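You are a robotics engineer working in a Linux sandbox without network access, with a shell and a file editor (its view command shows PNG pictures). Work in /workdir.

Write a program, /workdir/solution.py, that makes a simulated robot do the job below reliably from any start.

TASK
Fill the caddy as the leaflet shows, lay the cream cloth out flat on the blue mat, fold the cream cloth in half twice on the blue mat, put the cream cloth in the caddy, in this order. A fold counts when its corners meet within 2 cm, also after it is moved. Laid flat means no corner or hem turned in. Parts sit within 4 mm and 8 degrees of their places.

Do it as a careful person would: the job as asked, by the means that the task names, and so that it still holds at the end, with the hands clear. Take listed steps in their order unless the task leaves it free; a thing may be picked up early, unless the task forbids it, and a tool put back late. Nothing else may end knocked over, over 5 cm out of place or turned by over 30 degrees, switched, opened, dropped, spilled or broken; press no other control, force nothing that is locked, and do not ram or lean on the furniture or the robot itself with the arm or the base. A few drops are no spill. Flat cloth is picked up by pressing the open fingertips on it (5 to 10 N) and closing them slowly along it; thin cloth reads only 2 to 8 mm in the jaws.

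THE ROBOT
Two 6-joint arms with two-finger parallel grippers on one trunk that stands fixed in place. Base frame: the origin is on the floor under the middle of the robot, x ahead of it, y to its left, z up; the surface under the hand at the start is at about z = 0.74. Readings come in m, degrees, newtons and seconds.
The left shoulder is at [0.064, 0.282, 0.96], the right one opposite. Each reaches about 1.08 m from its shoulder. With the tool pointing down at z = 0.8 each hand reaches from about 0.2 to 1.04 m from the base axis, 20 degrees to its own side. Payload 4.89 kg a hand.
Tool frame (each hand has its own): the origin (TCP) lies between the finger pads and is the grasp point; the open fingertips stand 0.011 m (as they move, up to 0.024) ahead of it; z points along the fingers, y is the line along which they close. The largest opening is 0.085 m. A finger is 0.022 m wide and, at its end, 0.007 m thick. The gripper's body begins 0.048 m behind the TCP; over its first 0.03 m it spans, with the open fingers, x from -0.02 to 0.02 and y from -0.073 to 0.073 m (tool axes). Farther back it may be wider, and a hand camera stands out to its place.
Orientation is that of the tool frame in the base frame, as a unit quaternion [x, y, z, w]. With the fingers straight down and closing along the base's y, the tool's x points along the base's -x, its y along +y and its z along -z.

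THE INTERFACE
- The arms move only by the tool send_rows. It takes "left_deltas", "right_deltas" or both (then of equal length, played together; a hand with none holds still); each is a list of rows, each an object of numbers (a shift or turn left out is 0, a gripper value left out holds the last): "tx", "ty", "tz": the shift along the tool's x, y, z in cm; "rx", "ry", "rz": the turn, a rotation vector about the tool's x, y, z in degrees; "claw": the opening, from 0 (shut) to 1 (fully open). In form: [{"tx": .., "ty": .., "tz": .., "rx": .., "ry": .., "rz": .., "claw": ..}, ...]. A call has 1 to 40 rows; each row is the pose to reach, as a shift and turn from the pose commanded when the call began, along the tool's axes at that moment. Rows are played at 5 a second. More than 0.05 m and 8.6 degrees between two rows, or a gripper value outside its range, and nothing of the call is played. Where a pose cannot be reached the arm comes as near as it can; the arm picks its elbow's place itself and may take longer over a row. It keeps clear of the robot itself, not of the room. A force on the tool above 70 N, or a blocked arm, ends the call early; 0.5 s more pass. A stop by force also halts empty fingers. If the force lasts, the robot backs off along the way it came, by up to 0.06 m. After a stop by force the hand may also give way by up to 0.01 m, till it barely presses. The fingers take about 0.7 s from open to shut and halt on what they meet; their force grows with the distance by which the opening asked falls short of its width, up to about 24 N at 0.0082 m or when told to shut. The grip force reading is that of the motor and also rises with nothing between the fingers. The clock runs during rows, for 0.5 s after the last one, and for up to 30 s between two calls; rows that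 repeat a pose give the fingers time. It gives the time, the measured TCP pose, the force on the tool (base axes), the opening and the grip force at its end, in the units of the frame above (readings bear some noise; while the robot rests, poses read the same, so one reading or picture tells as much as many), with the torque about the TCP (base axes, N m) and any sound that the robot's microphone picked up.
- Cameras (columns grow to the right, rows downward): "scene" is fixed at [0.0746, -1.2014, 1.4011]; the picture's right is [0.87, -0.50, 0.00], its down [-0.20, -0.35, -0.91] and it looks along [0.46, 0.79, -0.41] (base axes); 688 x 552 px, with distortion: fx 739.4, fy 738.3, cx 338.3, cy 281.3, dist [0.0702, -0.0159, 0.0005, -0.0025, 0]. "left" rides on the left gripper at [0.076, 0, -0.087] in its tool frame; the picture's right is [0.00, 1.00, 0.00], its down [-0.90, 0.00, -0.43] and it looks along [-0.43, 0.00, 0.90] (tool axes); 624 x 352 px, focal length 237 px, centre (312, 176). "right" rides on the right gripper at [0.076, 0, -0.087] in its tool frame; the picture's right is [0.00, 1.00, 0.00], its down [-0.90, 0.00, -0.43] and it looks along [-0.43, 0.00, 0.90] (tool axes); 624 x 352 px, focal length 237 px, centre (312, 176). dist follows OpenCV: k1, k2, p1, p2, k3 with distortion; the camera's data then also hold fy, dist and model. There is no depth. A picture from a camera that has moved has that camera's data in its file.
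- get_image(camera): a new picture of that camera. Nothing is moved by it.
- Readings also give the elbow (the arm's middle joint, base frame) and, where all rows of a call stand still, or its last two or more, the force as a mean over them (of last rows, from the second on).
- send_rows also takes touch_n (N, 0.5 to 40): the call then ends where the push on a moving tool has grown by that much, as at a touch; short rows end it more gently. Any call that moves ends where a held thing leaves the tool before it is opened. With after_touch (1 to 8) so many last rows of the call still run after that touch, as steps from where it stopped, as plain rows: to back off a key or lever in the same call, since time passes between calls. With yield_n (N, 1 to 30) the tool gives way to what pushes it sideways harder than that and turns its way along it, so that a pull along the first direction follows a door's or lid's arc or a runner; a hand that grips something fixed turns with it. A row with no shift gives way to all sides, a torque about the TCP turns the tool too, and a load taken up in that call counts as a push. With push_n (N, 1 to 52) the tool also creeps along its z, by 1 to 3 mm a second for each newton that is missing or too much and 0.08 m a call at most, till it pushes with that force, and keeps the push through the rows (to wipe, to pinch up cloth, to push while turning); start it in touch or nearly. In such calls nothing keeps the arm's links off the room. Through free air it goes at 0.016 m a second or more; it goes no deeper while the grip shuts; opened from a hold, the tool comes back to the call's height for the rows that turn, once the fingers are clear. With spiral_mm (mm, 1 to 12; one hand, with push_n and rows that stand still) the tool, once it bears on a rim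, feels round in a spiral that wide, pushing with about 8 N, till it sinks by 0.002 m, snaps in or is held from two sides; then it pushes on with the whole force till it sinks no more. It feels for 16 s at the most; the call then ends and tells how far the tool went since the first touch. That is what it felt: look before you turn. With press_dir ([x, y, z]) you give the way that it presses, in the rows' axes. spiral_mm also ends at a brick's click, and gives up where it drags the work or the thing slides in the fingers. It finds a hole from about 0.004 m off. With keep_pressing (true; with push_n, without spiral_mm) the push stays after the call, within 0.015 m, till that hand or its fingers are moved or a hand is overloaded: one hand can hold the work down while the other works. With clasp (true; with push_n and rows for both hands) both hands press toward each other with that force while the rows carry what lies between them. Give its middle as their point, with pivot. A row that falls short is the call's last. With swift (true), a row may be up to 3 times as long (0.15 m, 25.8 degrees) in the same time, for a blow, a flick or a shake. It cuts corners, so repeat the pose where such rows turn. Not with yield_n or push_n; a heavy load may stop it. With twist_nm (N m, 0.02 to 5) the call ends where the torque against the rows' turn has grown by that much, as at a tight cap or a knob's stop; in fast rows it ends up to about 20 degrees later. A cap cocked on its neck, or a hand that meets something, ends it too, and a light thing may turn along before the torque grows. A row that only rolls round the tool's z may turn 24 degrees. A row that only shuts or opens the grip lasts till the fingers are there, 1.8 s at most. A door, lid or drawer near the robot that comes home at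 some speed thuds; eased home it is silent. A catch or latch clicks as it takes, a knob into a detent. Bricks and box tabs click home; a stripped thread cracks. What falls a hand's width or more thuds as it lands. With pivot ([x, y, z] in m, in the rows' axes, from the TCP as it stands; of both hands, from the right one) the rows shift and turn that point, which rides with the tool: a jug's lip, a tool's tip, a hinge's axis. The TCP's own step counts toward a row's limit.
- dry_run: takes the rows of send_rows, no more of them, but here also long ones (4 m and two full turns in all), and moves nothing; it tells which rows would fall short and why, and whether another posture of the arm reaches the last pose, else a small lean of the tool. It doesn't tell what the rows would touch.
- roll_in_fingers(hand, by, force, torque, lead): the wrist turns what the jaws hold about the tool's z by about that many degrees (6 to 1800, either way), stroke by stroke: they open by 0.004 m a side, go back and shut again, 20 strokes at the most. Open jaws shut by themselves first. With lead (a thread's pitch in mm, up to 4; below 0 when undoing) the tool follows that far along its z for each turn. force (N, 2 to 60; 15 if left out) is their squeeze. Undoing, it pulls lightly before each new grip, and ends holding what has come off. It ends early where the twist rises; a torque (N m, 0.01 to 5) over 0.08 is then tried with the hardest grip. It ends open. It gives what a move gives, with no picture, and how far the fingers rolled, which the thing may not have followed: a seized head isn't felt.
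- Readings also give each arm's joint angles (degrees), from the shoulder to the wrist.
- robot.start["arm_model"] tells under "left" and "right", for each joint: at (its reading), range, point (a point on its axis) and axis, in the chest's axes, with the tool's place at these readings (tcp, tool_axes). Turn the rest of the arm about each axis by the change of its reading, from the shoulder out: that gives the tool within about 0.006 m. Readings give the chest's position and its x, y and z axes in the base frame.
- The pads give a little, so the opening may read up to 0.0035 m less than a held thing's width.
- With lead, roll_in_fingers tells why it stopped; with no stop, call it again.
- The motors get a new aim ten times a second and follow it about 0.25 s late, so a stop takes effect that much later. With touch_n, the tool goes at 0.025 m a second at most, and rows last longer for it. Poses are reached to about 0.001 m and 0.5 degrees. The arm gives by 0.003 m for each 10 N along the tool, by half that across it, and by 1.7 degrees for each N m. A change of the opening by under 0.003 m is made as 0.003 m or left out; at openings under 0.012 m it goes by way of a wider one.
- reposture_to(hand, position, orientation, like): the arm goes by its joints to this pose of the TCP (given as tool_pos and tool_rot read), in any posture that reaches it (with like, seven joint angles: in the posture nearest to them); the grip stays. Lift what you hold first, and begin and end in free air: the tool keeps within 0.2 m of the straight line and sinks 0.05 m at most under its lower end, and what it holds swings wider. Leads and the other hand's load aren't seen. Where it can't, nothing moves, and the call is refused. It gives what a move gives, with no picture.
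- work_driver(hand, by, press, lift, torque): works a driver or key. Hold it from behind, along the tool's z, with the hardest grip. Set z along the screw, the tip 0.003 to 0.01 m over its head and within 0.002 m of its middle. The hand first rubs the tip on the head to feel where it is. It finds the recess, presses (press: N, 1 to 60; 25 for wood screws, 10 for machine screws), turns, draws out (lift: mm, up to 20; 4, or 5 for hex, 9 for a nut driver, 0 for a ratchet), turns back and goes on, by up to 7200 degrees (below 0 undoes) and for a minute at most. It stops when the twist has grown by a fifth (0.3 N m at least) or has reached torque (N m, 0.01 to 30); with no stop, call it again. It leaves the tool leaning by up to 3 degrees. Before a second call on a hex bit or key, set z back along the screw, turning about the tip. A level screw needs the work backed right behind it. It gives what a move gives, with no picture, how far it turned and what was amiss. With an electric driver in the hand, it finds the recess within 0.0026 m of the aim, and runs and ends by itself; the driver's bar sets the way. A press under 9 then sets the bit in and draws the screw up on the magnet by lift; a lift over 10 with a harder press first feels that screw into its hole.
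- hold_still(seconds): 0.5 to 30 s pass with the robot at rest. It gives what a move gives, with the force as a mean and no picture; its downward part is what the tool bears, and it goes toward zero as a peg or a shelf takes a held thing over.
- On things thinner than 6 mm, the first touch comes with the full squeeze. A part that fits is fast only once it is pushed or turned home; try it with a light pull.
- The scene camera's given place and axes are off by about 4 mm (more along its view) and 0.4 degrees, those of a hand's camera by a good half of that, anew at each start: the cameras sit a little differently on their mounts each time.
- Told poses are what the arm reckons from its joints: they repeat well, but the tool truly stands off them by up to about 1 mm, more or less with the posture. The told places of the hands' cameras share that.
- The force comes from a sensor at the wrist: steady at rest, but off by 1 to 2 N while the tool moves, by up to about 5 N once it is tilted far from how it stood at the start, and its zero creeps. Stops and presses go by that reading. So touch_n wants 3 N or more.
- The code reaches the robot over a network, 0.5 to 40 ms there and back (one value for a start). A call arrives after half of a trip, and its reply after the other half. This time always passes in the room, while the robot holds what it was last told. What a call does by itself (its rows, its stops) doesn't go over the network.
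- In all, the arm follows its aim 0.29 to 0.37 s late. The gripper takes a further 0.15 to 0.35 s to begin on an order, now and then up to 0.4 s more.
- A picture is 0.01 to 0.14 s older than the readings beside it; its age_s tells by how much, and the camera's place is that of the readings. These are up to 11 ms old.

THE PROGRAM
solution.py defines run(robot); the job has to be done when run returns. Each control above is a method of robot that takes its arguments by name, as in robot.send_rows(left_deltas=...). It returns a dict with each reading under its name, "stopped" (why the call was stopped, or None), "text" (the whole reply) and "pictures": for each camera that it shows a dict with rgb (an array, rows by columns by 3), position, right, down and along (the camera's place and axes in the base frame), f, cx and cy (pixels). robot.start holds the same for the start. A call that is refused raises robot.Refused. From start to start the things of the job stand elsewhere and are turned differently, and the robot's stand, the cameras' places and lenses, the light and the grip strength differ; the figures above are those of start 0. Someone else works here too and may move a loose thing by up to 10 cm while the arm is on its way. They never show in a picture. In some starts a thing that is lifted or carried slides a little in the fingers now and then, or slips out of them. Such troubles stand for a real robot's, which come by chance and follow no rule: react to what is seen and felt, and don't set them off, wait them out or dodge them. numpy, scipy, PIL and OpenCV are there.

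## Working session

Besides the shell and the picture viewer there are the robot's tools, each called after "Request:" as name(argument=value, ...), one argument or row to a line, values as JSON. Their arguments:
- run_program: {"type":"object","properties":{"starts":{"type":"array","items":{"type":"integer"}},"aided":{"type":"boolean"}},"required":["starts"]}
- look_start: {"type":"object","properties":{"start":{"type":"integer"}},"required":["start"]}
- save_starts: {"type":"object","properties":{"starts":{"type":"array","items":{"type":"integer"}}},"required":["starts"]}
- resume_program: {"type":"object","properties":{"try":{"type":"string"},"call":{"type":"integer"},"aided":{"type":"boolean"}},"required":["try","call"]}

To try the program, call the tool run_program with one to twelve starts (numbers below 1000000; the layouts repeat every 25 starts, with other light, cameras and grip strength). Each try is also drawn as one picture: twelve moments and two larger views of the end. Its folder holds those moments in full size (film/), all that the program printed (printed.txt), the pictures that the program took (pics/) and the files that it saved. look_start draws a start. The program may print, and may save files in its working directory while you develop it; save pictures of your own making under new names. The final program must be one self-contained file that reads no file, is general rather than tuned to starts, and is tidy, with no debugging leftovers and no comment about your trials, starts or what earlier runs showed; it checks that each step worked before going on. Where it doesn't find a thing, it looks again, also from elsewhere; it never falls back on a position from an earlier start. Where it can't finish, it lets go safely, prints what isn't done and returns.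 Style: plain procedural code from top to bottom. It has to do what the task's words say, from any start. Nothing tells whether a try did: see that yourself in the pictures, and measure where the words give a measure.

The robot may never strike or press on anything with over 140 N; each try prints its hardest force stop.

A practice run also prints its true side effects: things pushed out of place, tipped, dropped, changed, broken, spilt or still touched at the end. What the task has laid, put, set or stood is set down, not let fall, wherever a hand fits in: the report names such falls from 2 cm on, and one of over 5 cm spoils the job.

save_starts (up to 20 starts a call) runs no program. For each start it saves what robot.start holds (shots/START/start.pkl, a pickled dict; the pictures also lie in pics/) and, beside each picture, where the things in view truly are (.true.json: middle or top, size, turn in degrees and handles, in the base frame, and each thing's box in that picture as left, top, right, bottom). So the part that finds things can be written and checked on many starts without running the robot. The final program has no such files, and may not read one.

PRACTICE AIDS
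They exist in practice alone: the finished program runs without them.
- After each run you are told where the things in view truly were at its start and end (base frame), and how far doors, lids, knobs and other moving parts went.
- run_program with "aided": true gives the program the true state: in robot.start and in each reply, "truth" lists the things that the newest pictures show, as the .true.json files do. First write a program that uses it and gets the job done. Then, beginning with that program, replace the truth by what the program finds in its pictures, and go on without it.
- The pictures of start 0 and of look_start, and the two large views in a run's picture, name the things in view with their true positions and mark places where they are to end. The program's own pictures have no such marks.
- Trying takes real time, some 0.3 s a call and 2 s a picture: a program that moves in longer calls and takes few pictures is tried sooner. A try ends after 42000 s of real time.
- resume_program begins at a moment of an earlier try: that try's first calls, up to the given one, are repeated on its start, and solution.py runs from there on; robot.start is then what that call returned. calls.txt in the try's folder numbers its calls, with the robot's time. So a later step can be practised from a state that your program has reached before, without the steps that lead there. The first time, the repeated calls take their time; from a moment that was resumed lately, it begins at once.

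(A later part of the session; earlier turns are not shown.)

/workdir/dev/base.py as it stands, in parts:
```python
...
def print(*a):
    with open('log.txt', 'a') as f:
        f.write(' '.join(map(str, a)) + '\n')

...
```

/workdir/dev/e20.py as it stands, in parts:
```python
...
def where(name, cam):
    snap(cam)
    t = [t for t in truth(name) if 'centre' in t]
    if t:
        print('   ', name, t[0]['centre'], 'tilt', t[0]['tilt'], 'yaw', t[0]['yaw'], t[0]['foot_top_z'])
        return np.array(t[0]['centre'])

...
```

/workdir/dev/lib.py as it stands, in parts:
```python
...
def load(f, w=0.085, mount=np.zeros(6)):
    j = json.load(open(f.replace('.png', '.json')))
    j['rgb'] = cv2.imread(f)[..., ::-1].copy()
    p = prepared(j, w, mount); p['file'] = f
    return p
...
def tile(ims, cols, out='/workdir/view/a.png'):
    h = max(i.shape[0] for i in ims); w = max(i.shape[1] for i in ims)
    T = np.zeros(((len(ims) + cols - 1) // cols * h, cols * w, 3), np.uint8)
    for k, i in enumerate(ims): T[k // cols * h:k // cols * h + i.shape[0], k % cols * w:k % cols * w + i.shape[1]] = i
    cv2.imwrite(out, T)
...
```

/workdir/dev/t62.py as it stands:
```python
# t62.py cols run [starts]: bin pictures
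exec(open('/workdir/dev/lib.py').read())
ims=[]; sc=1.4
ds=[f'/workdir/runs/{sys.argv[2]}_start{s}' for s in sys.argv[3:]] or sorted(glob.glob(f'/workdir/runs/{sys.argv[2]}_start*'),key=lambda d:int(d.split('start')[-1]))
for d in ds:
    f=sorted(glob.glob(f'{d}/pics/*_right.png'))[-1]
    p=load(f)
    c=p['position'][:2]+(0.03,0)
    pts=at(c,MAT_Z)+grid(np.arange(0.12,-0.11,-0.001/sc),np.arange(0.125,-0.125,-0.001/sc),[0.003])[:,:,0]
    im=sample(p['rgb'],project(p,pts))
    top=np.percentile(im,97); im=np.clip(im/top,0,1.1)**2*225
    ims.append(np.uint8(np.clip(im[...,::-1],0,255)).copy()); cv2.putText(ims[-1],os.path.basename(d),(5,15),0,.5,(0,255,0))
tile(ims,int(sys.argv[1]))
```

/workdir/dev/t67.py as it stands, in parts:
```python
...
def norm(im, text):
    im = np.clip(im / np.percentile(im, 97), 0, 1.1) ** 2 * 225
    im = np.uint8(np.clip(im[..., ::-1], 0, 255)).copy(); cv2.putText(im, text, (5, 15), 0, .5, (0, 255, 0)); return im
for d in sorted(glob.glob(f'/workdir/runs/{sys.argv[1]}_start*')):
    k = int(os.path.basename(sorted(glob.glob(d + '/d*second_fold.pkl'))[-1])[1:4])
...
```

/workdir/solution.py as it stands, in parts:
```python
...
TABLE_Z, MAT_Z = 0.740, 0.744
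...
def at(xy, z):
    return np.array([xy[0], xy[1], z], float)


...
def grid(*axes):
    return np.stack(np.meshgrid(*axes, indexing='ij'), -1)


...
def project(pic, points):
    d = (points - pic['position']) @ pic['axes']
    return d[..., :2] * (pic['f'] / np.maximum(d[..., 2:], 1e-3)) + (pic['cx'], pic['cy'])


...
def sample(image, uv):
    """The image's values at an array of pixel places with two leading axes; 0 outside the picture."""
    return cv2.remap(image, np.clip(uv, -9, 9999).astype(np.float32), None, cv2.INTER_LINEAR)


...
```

Request:
run_program(
  starts=[312,313,314,315,316,317,318,319,320,321,322,323],
)

```text
start 312: the program ran to its end; ended at 630 s after 345 calls; force stops 0; side effects: none; picture: runs/105_start312/film.png
truly, at the start (base frame, m): blue starch bottle middle [0.741, 0.278, 0.803], turned -4.0 degrees; yellow stain stick middle [0.724, 0.197, 0.786], turned -21.0 degrees; round clothes brush middle [0.916, 0.402, 0.793], turned -78.0 degrees; green lint roll middle [0.827, 0.376, 0.79], turned -71.0 degrees; cream cloth middle [0.569, 0.336, 0.741], its own corners [[0.445, 0.515, 0.716], [0.442, 0.177, 0.707], [0.701, 0.164, 0.741], [0.695, 0.502, 0.741]], 94% lying open; blue mat top [0.675, -0.055, 0.744], turned -90.0 degrees; caddy top [0.623, -0.425, 0.744], turned -90.0 degrees
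truly, at the end (base frame, m): blue starch bottle middle [0.769, -0.331, 0.808], turned 42.0 degrees; yellow stain stick middle [0.768, -0.39, 0.791], turned 25.0 degrees; round clothes brush middle [0.768, -0.451, 0.798], turned -9.0 degrees; green lint roll middle [0.771, -0.515, 0.795], turned -18.0 degrees; orange stopper middle [0.771, -0.515, 0.843], turned 27.0 degrees; cream cloth middle [0.628, -0.424, 0.75], its own corners [[0.604, -0.528, 0.747], [0.612, -0.523, 0.748], [0.601, -0.522, 0.746], [0.6, -0.518, 0.748]], 26% lying open; blue mat top [0.675, -0.055, 0.744], turned -90.0 degrees; caddy top [0.623, -0.425, 0.744], turned -90.0 degrees; caddy middle [0.66, -0.425, 0.772], turned -90.0 degrees; leaflet middle [1.009, -0.21, 0.873], turned -101.0 degrees
Trying again: stopped in row 10 (right hand): the held thing left the tool; the commanded pose is now the measured one
Trying again: stopped in row 5 (right hand): the held thing left the tool; the commanded pose is now the measured one
Trying again: stopped in row 9 (left hand): the held thing left the tool; the commanded pose is now the measured one
Trying again: the stopper was not found
Trying again: the stopper was not found
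Done.

start 313: the program ran to its end; ended at 499 s after 251 calls; force stops 0; side effects: none; picture: runs/105_start313/film.png
truly, at the start (base frame, m): blue starch bottle middle [0.734, 0.417, 0.803], turned 5.0 degrees; yellow stain stick middle [0.926, 0.233, 0.786], turned 152.0 degrees; round clothes brush middle [0.882, 0.06, 0.793], turned -159.0 degrees; green lint roll middle [0.746, 0.166, 0.79], turned 144.0 degrees; orange stopper middle [0.754, 0.285, 0.752], turned 64.0 degrees; cream cloth middle [0.527, 0.241, 0.74], its own corners [[0.391, 0.423, 0.729], [0.39, 0.082, 0.713], [0.656, 0.064, 0.745], [0.668, 0.405, 0.741]], 100% lying open; blue mat top [0.625, -0.105, 0.744], turned -90.0 degrees; caddy top [0.573, -0.475, 0.744], turned -90.0 degrees; caddy middle [0.61, -0.475, 0.772], turned -90.0 degrees
truly, at the end (base frame, m): blue starch bottle middle [0.718, -0.381, 0.808], turned 46.0 degrees; yellow stain stick middle [0.718, -0.441, 0.791], turned -163.0 degrees; round clothes brush middle [0.718, -0.502, 0.798], turned -114.0 degrees; green lint roll middle [0.722, -0.566, 0.795], turned -162.0 degrees; orange stopper middle [0.722, -0.566, 0.843], turned 110.0 degrees; cream cloth middle [0.58, -0.471, 0.749], its own corners [[0.56, -0.577, 0.747], [0.566, -0.572, 0.748], [0.559, -0.573, 0.746], [0.557, -0.569, 0.746]], 26% lying open; blue mat top [0.625, -0.105, 0.744], turned -90.0 degrees; caddy top [0.573, -0.475, 0.744], turned -90.0 degrees; caddy middle [0.61, -0.475, 0.772], turned -90.0 degrees; leaflet middle [0.963, -0.24, 0.873], turned -78.0 degrees
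Trying again: stopped in row 23 (left hand): the held thing left the tool; the commanded pose is now the measured one
Trying again: stopped in row 7 (left hand): the held thing left the tool; the commanded pose is now the measured one
Done.

start 314: the program ran to its end; ended at 465 s after 241 calls; force stops 0; side effects: none; picture: runs/105_start314/film.png
truly, at the start (base frame, m): blue starch bottle middle [0.95, 0.272, 0.803], turned 148.0 degrees; yellow stain stick middle [0.709, 0.385, 0.786], turned 141.0 degrees; round clothes brush middle [0.723, 0.308, 0.794], turned -139.0 degrees; green lint roll middle [0.863, 0.305, 0.79], turned 80.0 degrees; orange stopper middle [0.772, 0.221, 0.752], turned 68.0 degrees; cream cloth middle [0.575, 0.284, 0.74], its own corners [[0.44, 0.448, 0.705], [0.443, 0.111, 0.733], [0.722, 0.126, 0.745], [0.696, 0.46, 0.741]], 99% lying open; blue mat top [0.675, -0.055, 0.744], turned -90.0 degrees; caddy top [0.623, -0.425, 0.744], turned -90.0 degrees; caddy middle [0.66, -0.425, 0.772], turned -90.0 degrees
truly, at the end (base frame, m): blue starch bottle middle [0.767, -0.332, 0.808], turned -166.0 degrees; yellow stain stick middle [0.768, -0.391, 0.791], turned -174.0 degrees; round clothes brush middle [0.768, -0.452, 0.798], turned -94.0 degrees; green lint roll middle [0.771, -0.516, 0.795], turned 126.0 degrees; orange stopper middle [0.772, -0.517, 0.843], turned 113.0 degrees; cream cloth middle [0.632, -0.422, 0.749], its own corners [[0.606, -0.526, 0.747], [0.614, -0.521, 0.749], [0.611, -0.521, 0.746], [0.609, -0.519, 0.746]], 26% lying open; blue mat top [0.675, -0.055, 0.744], turned -90.0 degrees; caddy top [0.623, -0.425, 0.744], turned -90.0 degrees; caddy middle [0.66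, -0.425, 0.772], turned -90.0 degrees
Done.

start 315: the program ran to its end; ended at 454 s after 237 calls; force stops 0; side effects: none; picture: runs/105_start315/film.png
truly, at the start (base frame, m): blue starch bottle middle [0.714, 0.342, 0.803], turned -151.0 degrees; yellow stain stick middle [0.89, 0.136, 0.786], turned -57.0 degrees; round clothes brush middle [0.693, 0.441, 0.793], turned 14.0 degrees; green lint roll middle [0.846, 0.286, 0.79], turned -158.0 degrees; orange stopper middle [0.78, 0.184, 0.752], turned -115.0 degrees; cream cloth middle [0.564, 0.229, 0.739], its own corners [[0.443, 0.411, 0.71], [0.448, 0.07, 0.696], [0.693, 0.054, 0.745], [0.702, 0.389, 0.741]], 94% lying open; blue mat top [0.675, -0.105, 0.744], turned -90.0 degrees; caddy top [0.623, -0.475, 0.744], turned -90.0 degrees; caddy middle [0.66, -0.475, 0.772], turned -90.0 degrees; leaflet middle [1.017, -0.215, 0.873], turned -97.0 degrees
truly, at the end (base frame, m): blue starch bottle middle [0.768, -0.382, 0.808], turned -105.0 degrees; yellow stain stick middle [0.767, -0.441, 0.791], turned -11.0 degrees; round clothes brush middle [0.768, -0.502, 0.798], turned 60.0 degrees; green lint roll middle [0.771, -0.566, 0.795], turned -114.0 degrees; orange stopper middle [0.771, -0.566, 0.843], turned -70.0 degrees; cream cloth middle [0.627, -0.471, 0.749], its own corners [[0.613, -0.579, 0.747], [0.618, -0.572, 0.749], [0.616, -0.573, 0.746], [0.608, -0.57, 0.746]], 27% lying open; blue mat top [0.675, -0.105, 0.744], turned -90.0 degrees; caddy top [0.623, -0.475, 0.744], turned -90.0 degrees; caddy middle [0.66, -0.475, 0.772], turned -90.0 degrees
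Done.

start 316: the program ran to its end; ended at 480 s after 245 calls; force stops 0; side effects: none; picture: runs/105_start316/film.png
truly, at the start (base frame, m): blue starch bottle middle [0.666, 0.182, 0.803], turned -107.0 degrees; yellow stain stick middle [0.9, 0.141, 0.786], turned -97.0 degrees; round clothes brush middle [0.694, 0.106, 0.793], turned 63.0 degrees; green lint roll middle [0.816, 0.159, 0.79], turned 112.0 degrees; orange stopper middle [0.673, 0.359, 0.752], turned -168.0 degrees; cream cloth middle [0.527, 0.213, 0.741], its own corners [[0.398, 0.401, 0.739], [0.39, 0.061, 0.714], [0.655, 0.049, 0.746], [0.656, 0.346, 0.771]], 95% lying open; blue mat top [0.625, -0.155, 0.744], turned -90.0 degrees; caddy top [0.573, -0.525, 0.744], turned -90.0 degrees; caddy middle [0.61, -0.525, 0.772], turned -90.0 degrees
truly, at the end (base frame, m): blue starch bottle middle [0.717, -0.431, 0.808], turned -62.0 degrees; yellow stain stick middle [0.718, -0.491, 0.791], turned -52.0 degrees; round clothes brush middle [0.718, -0.552, 0.798], turned 107.0 degrees; green lint roll middle [0.721, -0.616, 0.795], turned 162.0 degrees; orange stopper middle [0.721, -0.617, 0.843], turned -122.0 degrees; cream cloth middle [0.58, -0.524, 0.749], its own corners [[0.56, -0.629, 0.747], [0.57, -0.623, 0.749], [0.559, -0.622, 0.746], [0.557, -0.625, 0.746]], 27% lying open; blue mat top [0.625, -0.155, 0.744], turned -90.0 degrees; caddy top [0.573, -0.525, 0.744], turned -90.0 degrees; caddy middle [0.61, -0.525, 0.772], turned -90.0 degrees; leaflet middle [0.971, -0.317, 0.873], turned -92.0 degrees
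Done.

start 317: the program ran to its end; ended at 465 s after 239 calls; force stops 0; side effects: none; picture: runs/105_start317/film.png
truly, at the start (base frame, m): blue starch bottle middle [0.802, 0.309, 0.803], turned -172.0 degrees; yellow stain stick middle [0.894, 0.201, 0.786], turned -50.0 degrees; round clothes brush middle [0.726, 0.41, 0.793], turned 76.0 degrees; green lint roll middle [0.984, 0.277, 0.79], turned -79.0 degrees; orange stopper middle [0.809, 0.492, 0.752], turned 43.0 degrees; cream cloth middle [0.567, 0.41, 0.739], its own corners [[0.444, 0.597, 0.721], [0.445, 0.26, 0.693], [0.688, 0.229, 0.745], [0.715, 0.568, 0.741]], 96% lying open; blue mat top [0.675, 0.045, 0.744], turned -90.0 degrees; caddy top [0.623, -0.325, 0.744], turned -90.0 degrees; caddy middle [0.66, -0.325, 0.772], turned -90.0 degrees
truly, at the end (base frame, m): blue starch bottle middle [0.768, -0.232, 0.808], turned -127.0 degrees; yellow stain stick middle [0.768, -0.291, 0.791], turned -6.0 degrees; round clothes brush middle [0.769, -0.352, 0.798], turned 119.0 degrees; green lint roll middle [0.771, -0.416, 0.795], turned -33.0 degrees; orange stopper middle [0.772, -0.416, 0.843], turned 89.0 degrees; cream cloth middle [0.63, -0.322, 0.749], its own corners [[0.604, -0.428, 0.746], [0.615, -0.422, 0.75], [0.613, -0.421, 0.746], [0.614, -0.422, 0.747]], 26% lying open; blue mat top [0.675, 0.045, 0.744], turned -90.0 degrees; caddy top [0.623, -0.325, 0.744], turned -90.0 degrees; caddy middle [0.66, -0.325, 0.772], turned -90.0 degrees
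Done.

start 318: the program ran to its end; ended at 492 s after 247 calls; force stops 0; side effects: none; picture: runs/105_start318/film.png
truly, at the start (base frame, m): blue starch bottle middle [0.941, 0.137, 0.803], turned 56.0 degrees; yellow stain stick middle [0.891, 0.354, 0.786], turned -137.0 degrees; round clothes brush middle [0.9, 0.267, 0.793], turned 124.0 degrees; green lint roll middle [0.96, 0.353, 0.79], turned 3.0 degrees; orange stopper middle [0.848, 0.174, 0.752], turned -172.0 degrees; cream cloth middle [0.668, 0.247, 0.739], its own corners [[0.544, 0.43, 0.715], [0.547, 0.09, 0.698], [0.795, 0.07, 0.745], [0.809, 0.411, 0.741]], 96% lying open; blue mat top [0.775, -0.105, 0.744], turned -90.0 degrees; caddy top [0.723, -0.475, 0.744], turned -90.0 degrees; caddy middle [0.76, -0.475, 0.772], turned -90.0 degrees
truly, at the end (base frame, m): blue starch bottle middle [0.868, -0.382, 0.808], turned 100.0 degrees; yellow stain stick middle [0.869, -0.44, 0.791], turned -92.0 degrees; round clothes brush middle [0.868, -0.502, 0.798], turned 169.0 degrees; green lint roll middle [0.871, -0.566, 0.795], turned 54.0 degrees; orange stopper middle [0.87, -0.566, 0.843], turned -128.0 degrees; cream cloth middle [0.729, -0.469, 0.749], its own corners [[0.715, -0.576, 0.746], [0.719, -0.572, 0.748], [0.717, -0.569, 0.746], [0.711, -0.569, 0.746]], 26% lying open; blue mat top [0.775, -0.105, 0.744], turned -90.0 degrees; caddy top [0.723, -0.475, 0.744], turned -90.0 degrees; caddy middle [0.76, -0.475, 0.772], turned -90.0 degrees
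Done.

start 319: the program ran to its end; ended at 456 s after 239 calls; force stops 0; side effects: none; picture: runs/105_start319/film.png
truly, at the start (base frame, m): blue starch bottle middle [0.736, 0.338, 0.803], turned -90.0 degrees; yellow stain stick middle [0.876, 0.411, 0.786], turned -161.0 degrees; round clothes brush middle [0.854, 0.477, 0.793], turned -178.0 degrees; green lint roll middle [0.921, 0.26, 0.79], turned 116.0 degrees; orange stopper middle [0.846, 0.32, 0.752], turned -107.0 degrees; cream cloth middle [0.581, 0.38, 0.74], its own corners [[0.441, 0.552, 0.717], [0.444, 0.213, 0.737], [0.723, 0.219, 0.741], [0.71, 0.551, 0.741]], 100% lying open; blue mat top [0.675, -0.005, 0.744], turned -90.0 degrees; caddy top [0.623, -0.375, 0.744], turned -90.0 degrees; caddy middle [0.66, -0.375, 0.772], turned -90.0 degrees
truly, at the end (base frame, m): blue starch bottle middle [0.768, -0.281, 0.808], turned -45.0 degrees; yellow stain stick middle [0.768, -0.341, 0.791], turned -116.0 degrees; round clothes brush middle [0.767, -0.402, 0.798], turned -133.0 degrees; green lint roll middle [0.771, -0.466, 0.795], turned 162.0 degrees; orange stopper middle [0.77, -0.466, 0.843], turned -63.0 degrees; cream cloth middle [0.625, -0.369, 0.749], its own corners [[0.611, -0.476, 0.746], [0.616, -0.47, 0.748], [0.615, -0.471, 0.746], [0.607, -0.469, 0.746]], 26% lying open; blue mat top [0.675, -0.005, 0.744], turned -90.0 degrees; caddy top [0.623, -0.375, 0.744], turned -90.0 degrees; caddy middle [0.66, -0.375, 0.772], turned -90.0 degrees
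Done.

start 320: the program ran to its end; ended at 473 s after 236 calls; force stops 0; side effects: none; picture: runs/105_start320/film.png
truly, at the start (base frame, m): blue starch bottle middle [0.93, 0.282, 0.803], turned 66.0 degrees; yellow stain stick middle [0.836, 0.348, 0.786], turned -12.0 degrees; round clothes brush middle [1.017, 0.3, 0.793], turned 179.0 degrees; green lint roll middle [0.861, 0.459, 0.79], turned 57.0 degrees; orange stopper middle [0.775, 0.333, 0.752], turned 77.0 degrees; cream cloth middle [0.623, 0.387, 0.74], its own corners [[0.493, 0.566, 0.716], [0.491, 0.226, 0.713], [0.757, 0.215, 0.745], [0.761, 0.555, 0.741]], 100% lying open; blue mat top [0.725, 0.045, 0.744], turned -90.0 degrees; caddy top [0.673, -0.325, 0.744], turned -90.0 degrees; caddy middle [0.71, -0.325, 0.772], turned -90.0 degrees
truly, at the end (base frame, m): blue starch bottle middle [0.818, -0.232, 0.808], turned 114.0 degrees; yellow stain stick middle [0.818, -0.291, 0.791], turned 33.0 degrees; round clothes brush middle [0.818, -0.352, 0.798], turned -136.0 degrees; green lint roll middle [0.821, -0.416, 0.795], turned 99.0 degrees; orange stopper middle [0.821, -0.416, 0.843], turned 122.0 degrees; cream cloth middle [0.68, -0.322, 0.75], its own corners [[0.66, -0.425, 0.746], [0.665, -0.422, 0.748], [0.661, -0.423, 0.746], [0.655, -0.418, 0.746]], 26% lying open; blue mat top [0.725, 0.045, 0.744], turned -90.0 degrees; caddy top [0.673, -0.325, 0.744], turned -90.0 degrees; caddy middle [0.71, -0.325, 0.772], turned -90.0 degrees
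Done.

start 321: the program ran to its end; ended at 484 s after 246 calls; force stops 0; side effects: none; picture: runs/105_start321/film.png
truly, at the start (base frame, m): blue starch bottle middle [0.934, 0.172, 0.803], turned -62.0 degrees; yellow stain stick middle [0.771, 0.436, 0.786], turned -109.0 degrees; round clothes brush middle [0.698, 0.218, 0.793], turned 28.0 degrees; green lint roll middle [0.957, 0.076, 0.79], turned -91.0 degrees; orange stopper middle [0.595, 0.416, 0.752], turned 158.0 degrees; cream cloth middle [0.522, 0.228, 0.74], its own corners [[0.395, 0.409, 0.717], [0.393, 0.069, 0.707], [0.652, 0.051, 0.745], [0.663, 0.393, 0.741]], 99% lying open; blue mat top [0.625, -0.105, 0.744], turned -90.0 degrees; caddy top [0.573, -0.475, 0.744], turned -90.0 degrees; caddy middle [0.61, -0.475, 0.772], turned -90.0 degrees
truly, at the end (base frame, m): blue starch bottle middle [0.718, -0.382, 0.808], turned -15.0 degrees; yellow stain stick middle [0.718, -0.44, 0.791], turned -64.0 degrees; round clothes brush middle [0.718, -0.502, 0.798], turned 73.0 degrees; green lint roll middle [0.721, -0.566, 0.795], turned -47.0 degrees; orange stopper middle [0.721, -0.566, 0.843], turned -157.0 degrees; cream cloth middle [0.578, -0.472, 0.749], its own corners [[0.562, -0.577, 0.746], [0.57, -0.572, 0.748], [0.563, -0.573, 0.746], [0.559, -0.569, 0.747]], 26% lying open; blue mat top [0.625, -0.105, 0.744], turned -90.0 degrees; caddy top [0.573, -0.475, 0.744], turned -90.0 degrees; caddy middle [0.61, -0.475, 0.772], turned -90.0 degrees; leaflet middle [0.954, -0.219, 0.873], turned -91.0 degrees
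Trying again: stopped in row 8 (left hand): the held thing left the tool; the commanded pose is now the measured one
Done.

start 322: the program ran to its end; ended at 539 s after 283 calls; force stops 0; side effects: none; picture: runs/105_start322/film.png
truly, at the start (base frame, m): blue starch bottle middle [0.719, 0.116, 0.803], turned -119.0 degrees; yellow stain stick middle [0.725, 0.19, 0.786], turned -103.0 degrees; round clothes brush middle [0.732, 0.266, 0.793], turned 7.0 degrees; green lint roll middle [0.911, 0.003, 0.79], turned 108.0 degrees; orange stopper middle [0.818, 0.143, 0.752], turned -146.0 degrees; cream cloth middle [0.53, 0.192, 0.74], its own corners [[0.394, 0.366, 0.717], [0.391, 0.026, 0.73], [0.669, 0.022, 0.745], [0.664, 0.364, 0.741]], 100% lying open; blue mat top [0.625, -0.155, 0.744], turned -90.0 degrees; caddy top [0.573, -0.525, 0.744], turned -90.0 degrees; caddy middle [0.61, -0.525, 0.772], turned -90.0 degrees; leaflet middle [0.933, -0.306, 0.873], turned -102.0 degrees
truly, at the end (base frame, m): blue starch bottle middle [0.718, -0.431, 0.808], turned -74.0 degrees; yellow stain stick middle [0.718, -0.491, 0.791], turned -58.0 degrees; round clothes brush middle [0.718, -0.552, 0.798], turned 51.0 degrees; green lint roll middle [0.721, -0.616, 0.795], turned 154.0 degrees; orange stopper middle [0.721, -0.616, 0.843], turned -104.0 degrees; cream cloth middle [0.576, -0.524, 0.75], its own corners [[0.558, -0.63, 0.757], [0.564, -0.624, 0.762], [0.559, -0.623, 0.756], [0.557, -0.62, 0.757]], 26% lying open; blue mat top [0.625, -0.155, 0.744], turned -90.0 degrees; caddy top [0.573, -0.525, 0.744], turned -90.0 degrees; caddy middle [0.61, -0.525, 0.772], turned -90.0 degrees; leaflet middle [0.933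, -0.306, 0.873], turned -102.0 degrees
Trying again: the stopper is not in the fingers
Done.

start 323: the program ran to its end; ended at 474 s after 238 calls; force stops 0; side effects: none; picture: runs/105_start323/film.png
truly, at the start (base frame, m): blue starch bottle middle [0.879, 0.109, 0.803], turned -104.0 degrees; yellow stain stick middle [0.759, 0.112, 0.786], turned -170.0 degrees; round clothes brush middle [0.841, 0.229, 0.793], turned -68.0 degrees; green lint roll middle [0.761, 0.268, 0.79], turned -176.0 degrees; orange stopper middle [0.775, 0.203, 0.752], turned -92.0 degrees; cream cloth middle [0.564, 0.19, 0.738], its own corners [[0.446, 0.36, 0.695], [0.443, 0.02, 0.711], [0.706, 0.024, 0.745], [0.69, 0.365, 0.741]], 95% lying open; blue mat top [0.675, -0.155, 0.744], turned -90.0 degrees; caddy top [0.623, -0.525, 0.744], turned -90.0 degrees; caddy middle [0.66, -0.525, 0.772], turned -90.0 degrees
truly, at the end (base frame, m): blue starch bottle middle [0.768, -0.431, 0.808], turned -60.0 degrees; yellow stain stick middle [0.768, -0.491, 0.791], turned -125.0 degrees; round clothes brush middle [0.768, -0.552, 0.798], turned -23.0 degrees; green lint roll middle [0.771, -0.616, 0.795], turned -126.0 degrees; orange stopper middle [0.771, -0.616, 0.843], turned -44.0 degrees; cream cloth middle [0.631, -0.522, 0.749], its own corners [[0.608, -0.627, 0.747], [0.617, -0.622, 0.748], [0.612, -0.623, 0.746], [0.606, -0.621, 0.746]], 27% lying open; blue mat top [0.675, -0.155, 0.744], turned -90.0 degrees; caddy top [0.623, -0.525, 0.744], turned -90.0 degrees; caddy middle [0.66, -0.525, 0.772], turned -90.0 degrees; leaflet middle [0.978, -0.303, 0.873], turned -100.0 degrees
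Trying again: stopped in row 18 (left hand): the held thing left the tool; the commanded pose is now the measured one
Trying again: the stopper is not in the fingers
Trying again: stopped in row 10 (left hand): the held thing left the tool; the commanded pose is now the measured one
Done.
```

```bash
cd /workdir; cmp solution.py dev/final_104.py && echo same; python3 - <<'E'
import numpy as np
from scipy.spatial.distance import pdist
C={312:[[0.604, -0.528, 0.747], [0.612, -0.523, 0.748], [0.601, -0.522, 0.746], [0.6, -0.518, 0.748]],
313:[[0.56, -0.577, 0.747], [0.566, -0.572, 0.748], [0.559, -0.573, 0.746], [0.557, -0.569, 0.746]],
314:[[0.606, -0.526, 0.747], [0.614, -0.521, 0.749], [0.611, -0.521, 0.746], [0.609, -0.519, 0.746]],
315:[[0.613, -0.579, 0.747], [0.618, -0.572, 0.749], [0.616, -0.573, 0.746], [0.608, -0.57, 0.746]],
316:[[0.56, -0.629, 0.747], [0.57, -0.623, 0.749], [0.559, -0.622, 0.746], [0.557, -0.625, 0.746]],
317:[[0.604, -0.428, 0.746], [0.615, -0.422, 0.75], [0.613, -0.421, 0.746], [0.614, -0.422, 0.747]],
318:[[0.715, -0.576, 0.746], [0.719, -0.572, 0.748], [0.717, -0.569, 0.746], [0.711, -0.569, 0.746]],
319:[[0.611, -0.476, 0.746], [0.616, -0.47, 0.748], [0.615, -0.471, 0.746], [0.607, -0.469, 0.746]],
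320:[[0.66, -0.425, 0.746], [0.665, -0.422, 0.748], [0.661, -0.423, 0.746], [0.655, -0.418, 0.746]],
321:[[0.562, -0.577, 0.746], [0.57, -0.572, 0.748], [0.563, -0.573, 0.746], [0.559, -0.569, 0.747]],
322:[[0.558, -0.63, 0.757], [0.564, -0.624, 0.762], [0.559, -0.623, 0.756], [0.557, -0.62, 0.757]],
323:[[0.608, -0.627, 0.747], [0.617, -0.622, 0.748], [0.612, -0.623, 0.746], [0.606, -0.621, 0.746]]}
print({k:float(round(pdist(v).max()*1000,1)) for k,v in C.items()})
E
ls runs/105_start312/pics | tail -4; python3 dev/t62.py 4 105
cat > dev/t70.py <<'E'
# t70.py RUN out: accepted flat state of a final build, from its pics (third-last left/right pair)
exec(open('/workdir/dev/lib.py').read())
flats = []
for d in sorted(glob.glob(f'/workdir/runs/{sys.argv[1]}_start*')):
    fs = sorted(glob.glob(d + '/pics/*.png'), key=lambda f: int(os.path.basename(f).split('_')[0]))
    n = lambda f: int(os.path.basename(f).split('_')[0])
    pairs = [(a, b) for a, b in zip(fs, fs[1:]) if 'left' in a and 'right' in b and n(b) == n(a) + 1]
    ps = [load(f) for f in pairs[-3]]
    mid = at((ps[0]['position'] + ps[1]['position']) / 2, MAT_Z)
    sc = 0.85
    pts = mid + grid(np.arange(0.15, -0.2, -0.001 / sc), np.arange(0.2, -0.2, -0.001 / sc), [0.001])[:, :, 0]
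    im = [sample(p['rgb'], project(p, pts)) for p in ps]
    dist = [np.linalg.norm(pts - p['position'], axis=-1) + (sample(p['clear'], project(p, pts)) < .99) for p in ps]
    im = np.where((dist[0] < dist[1])[..., None], im[0], im[1])
    im = np.clip(im / np.percentile(im, 97), 0, 1.1) ** 2 * 225
    im = np.uint8(np.clip(im[..., ::-1], 0, 255)).copy(); cv2.putText(im, d[-3:], (5, 15), 0, .5, (0, 255, 0))
    flats.append(im)
tile(flats, 4, sys.argv[2])
E
python3 dev/t70.py 104 view/b.png; python3 dev/t70.py 105 view/c.png
```

```text
same
{312: 13.0, 313: 9.7, 314: 9.6, 315: 10.6, 316: 13.5, 317: 13.2, 318: 8.8, 319: 9.3, 320: 11.0, 321: 11.4, 322: 10.0, 323: 11.2}
381_right.json
381_right.png
391_right.json
391_right.png
```

View /workdir/view/a.png

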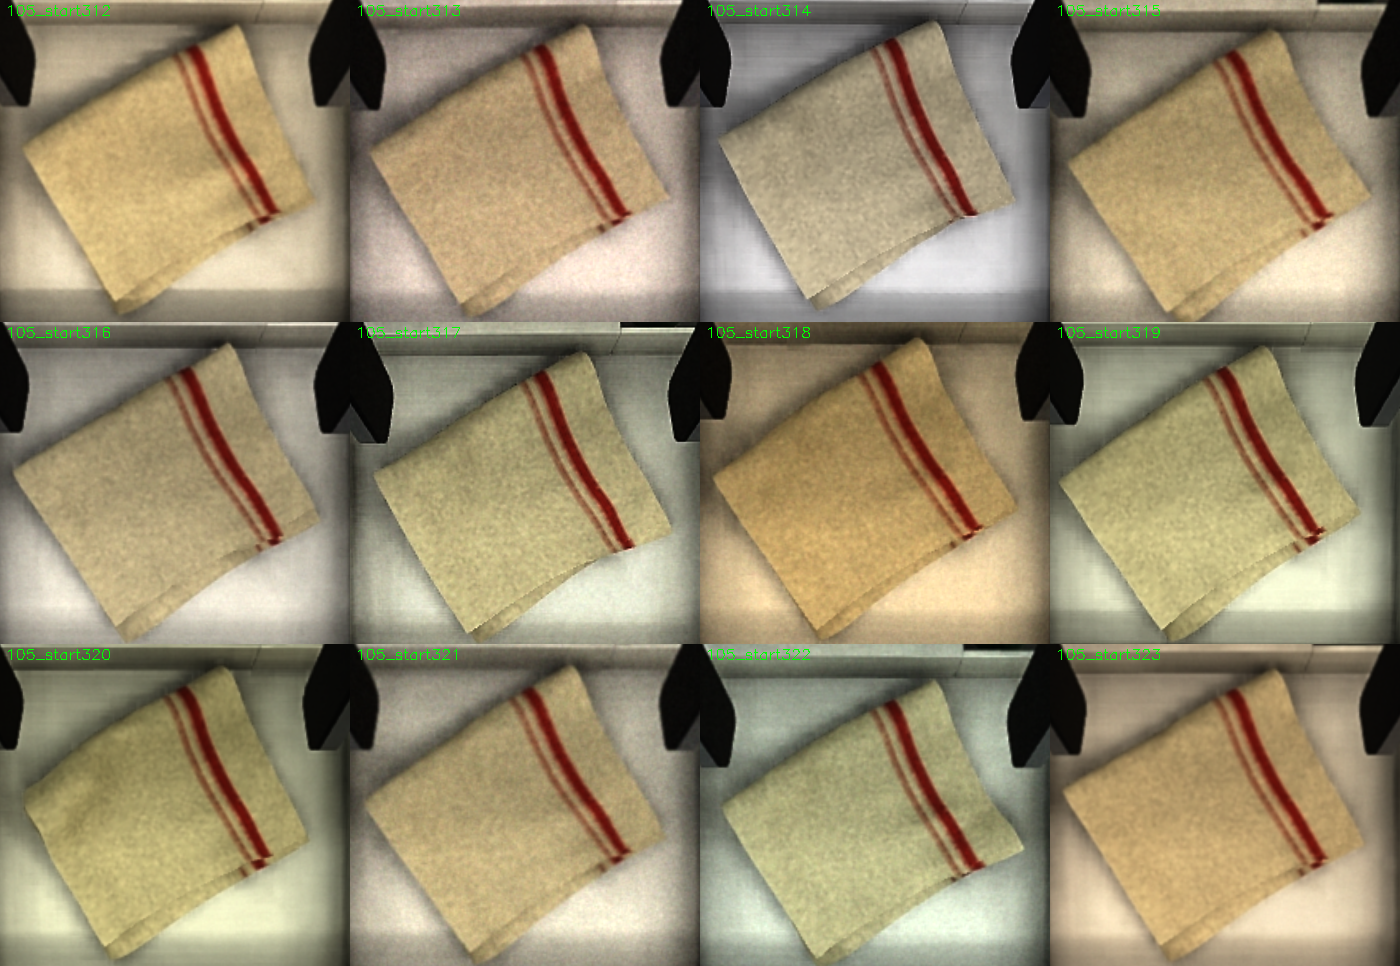

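View /workdir/view/b.png

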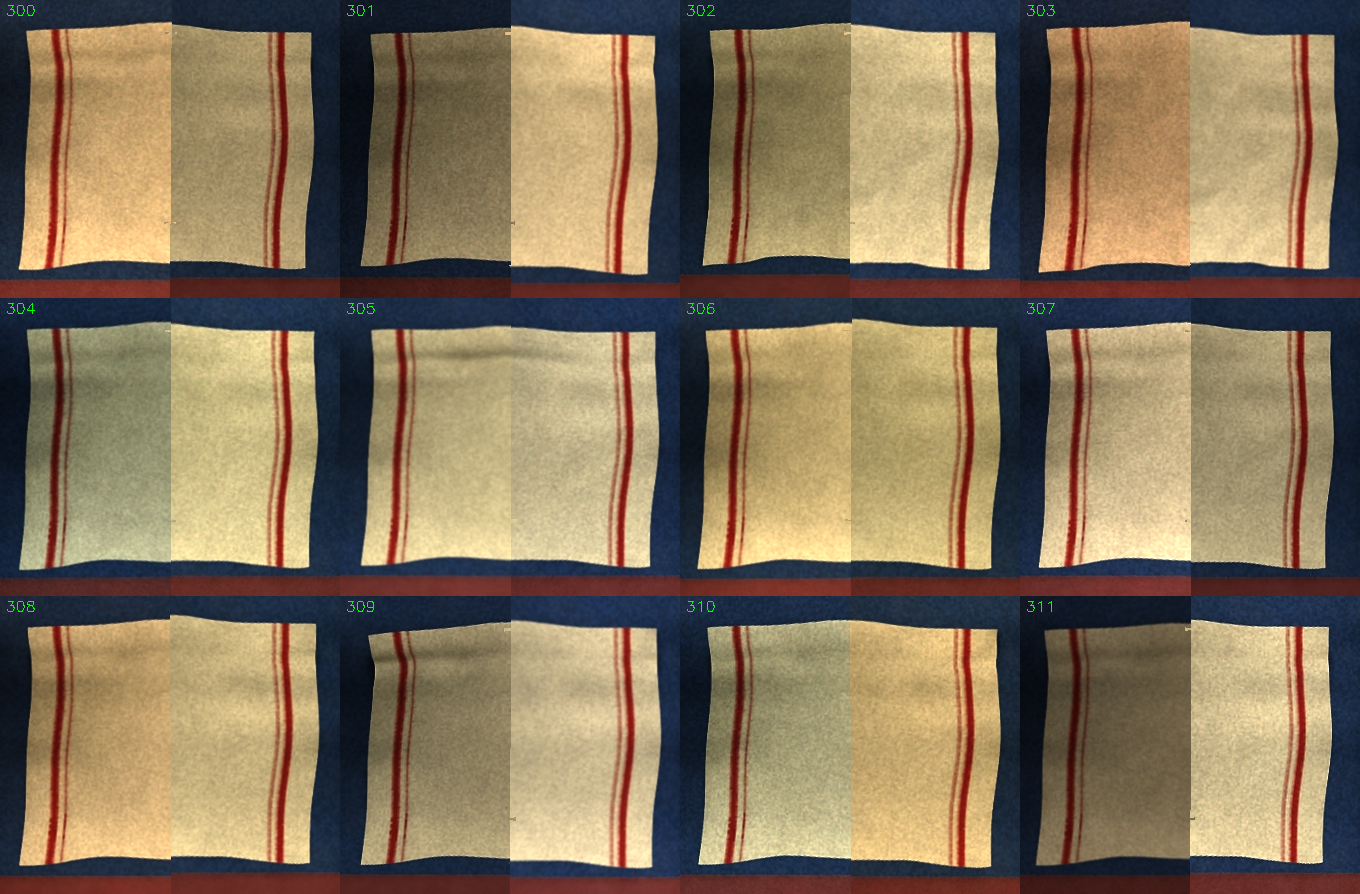

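View /workdir/view/c.png

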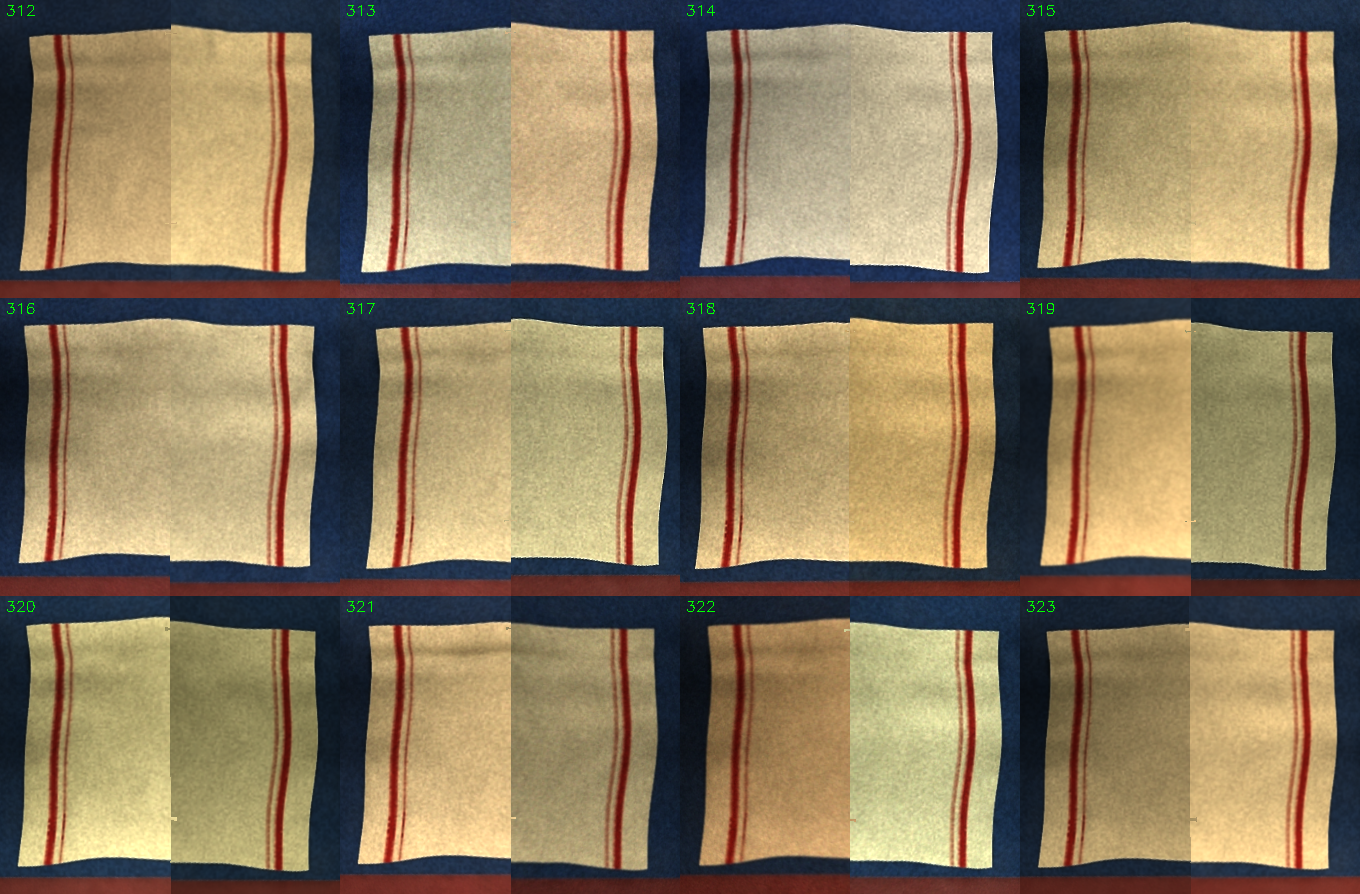

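```bash
cd /workdir; head -c 600 runs/105_start312/calls.txt; echo; for d in runs/10[45]_start*; do n=$(grep -c "left the tool" $d/printed.txt); [ $n -gt 0 ] && { echo "== $d $n; last call: $(tail -1 $d/calls.txt | cut -c1-40)"; grep -n "left the tool" $d/calls.txt | cut -c1-140; }; done
```

```text
1 2.8 s send_rows
2 6.0 s send_rows
3 6.0 s get_image
4 8.9 s send_rows
5 8.9 s get_image
6 11.1 s send_rows
7 12.1 s send_rows
8 12.2 s get_image
9 14.7 s send_rows
10 14.7 s get_image
11 17.3 s send_rows
12 17.3 s get_image
13 20.7 s send_rows
14 20.7 s get_image
15 22.9 s send_rows
16 22.9 s get_image
17 28.4 s send_rows
18 28.4 s get_image
19 31.1 s send_rows
20 31.1 s get_image
21 33.7 s send_rows
22 33.7 s get_image
23 37.0 s send_rows
24 38.1 s send_rows
25 38.1 s get_image
26 41.5 s send_rows
27 41.5 s get_image
28 43.7 s send_rows
29 43.7 s get_image
30 46.9 s send_rows
31 46.9 s get_
== runs/104_start307 2; last call: 286 544.5 s send_rows
== runs/105_start312 3; last call: 345 629.7 s send_rows
== runs/105_start313 2; last call: 251 499.0 s send_rows
== runs/105_start321 1; last call: 246 483.7 s send_rows
== runs/105_start323 2; last call: 238 473.9 s send_rows
```

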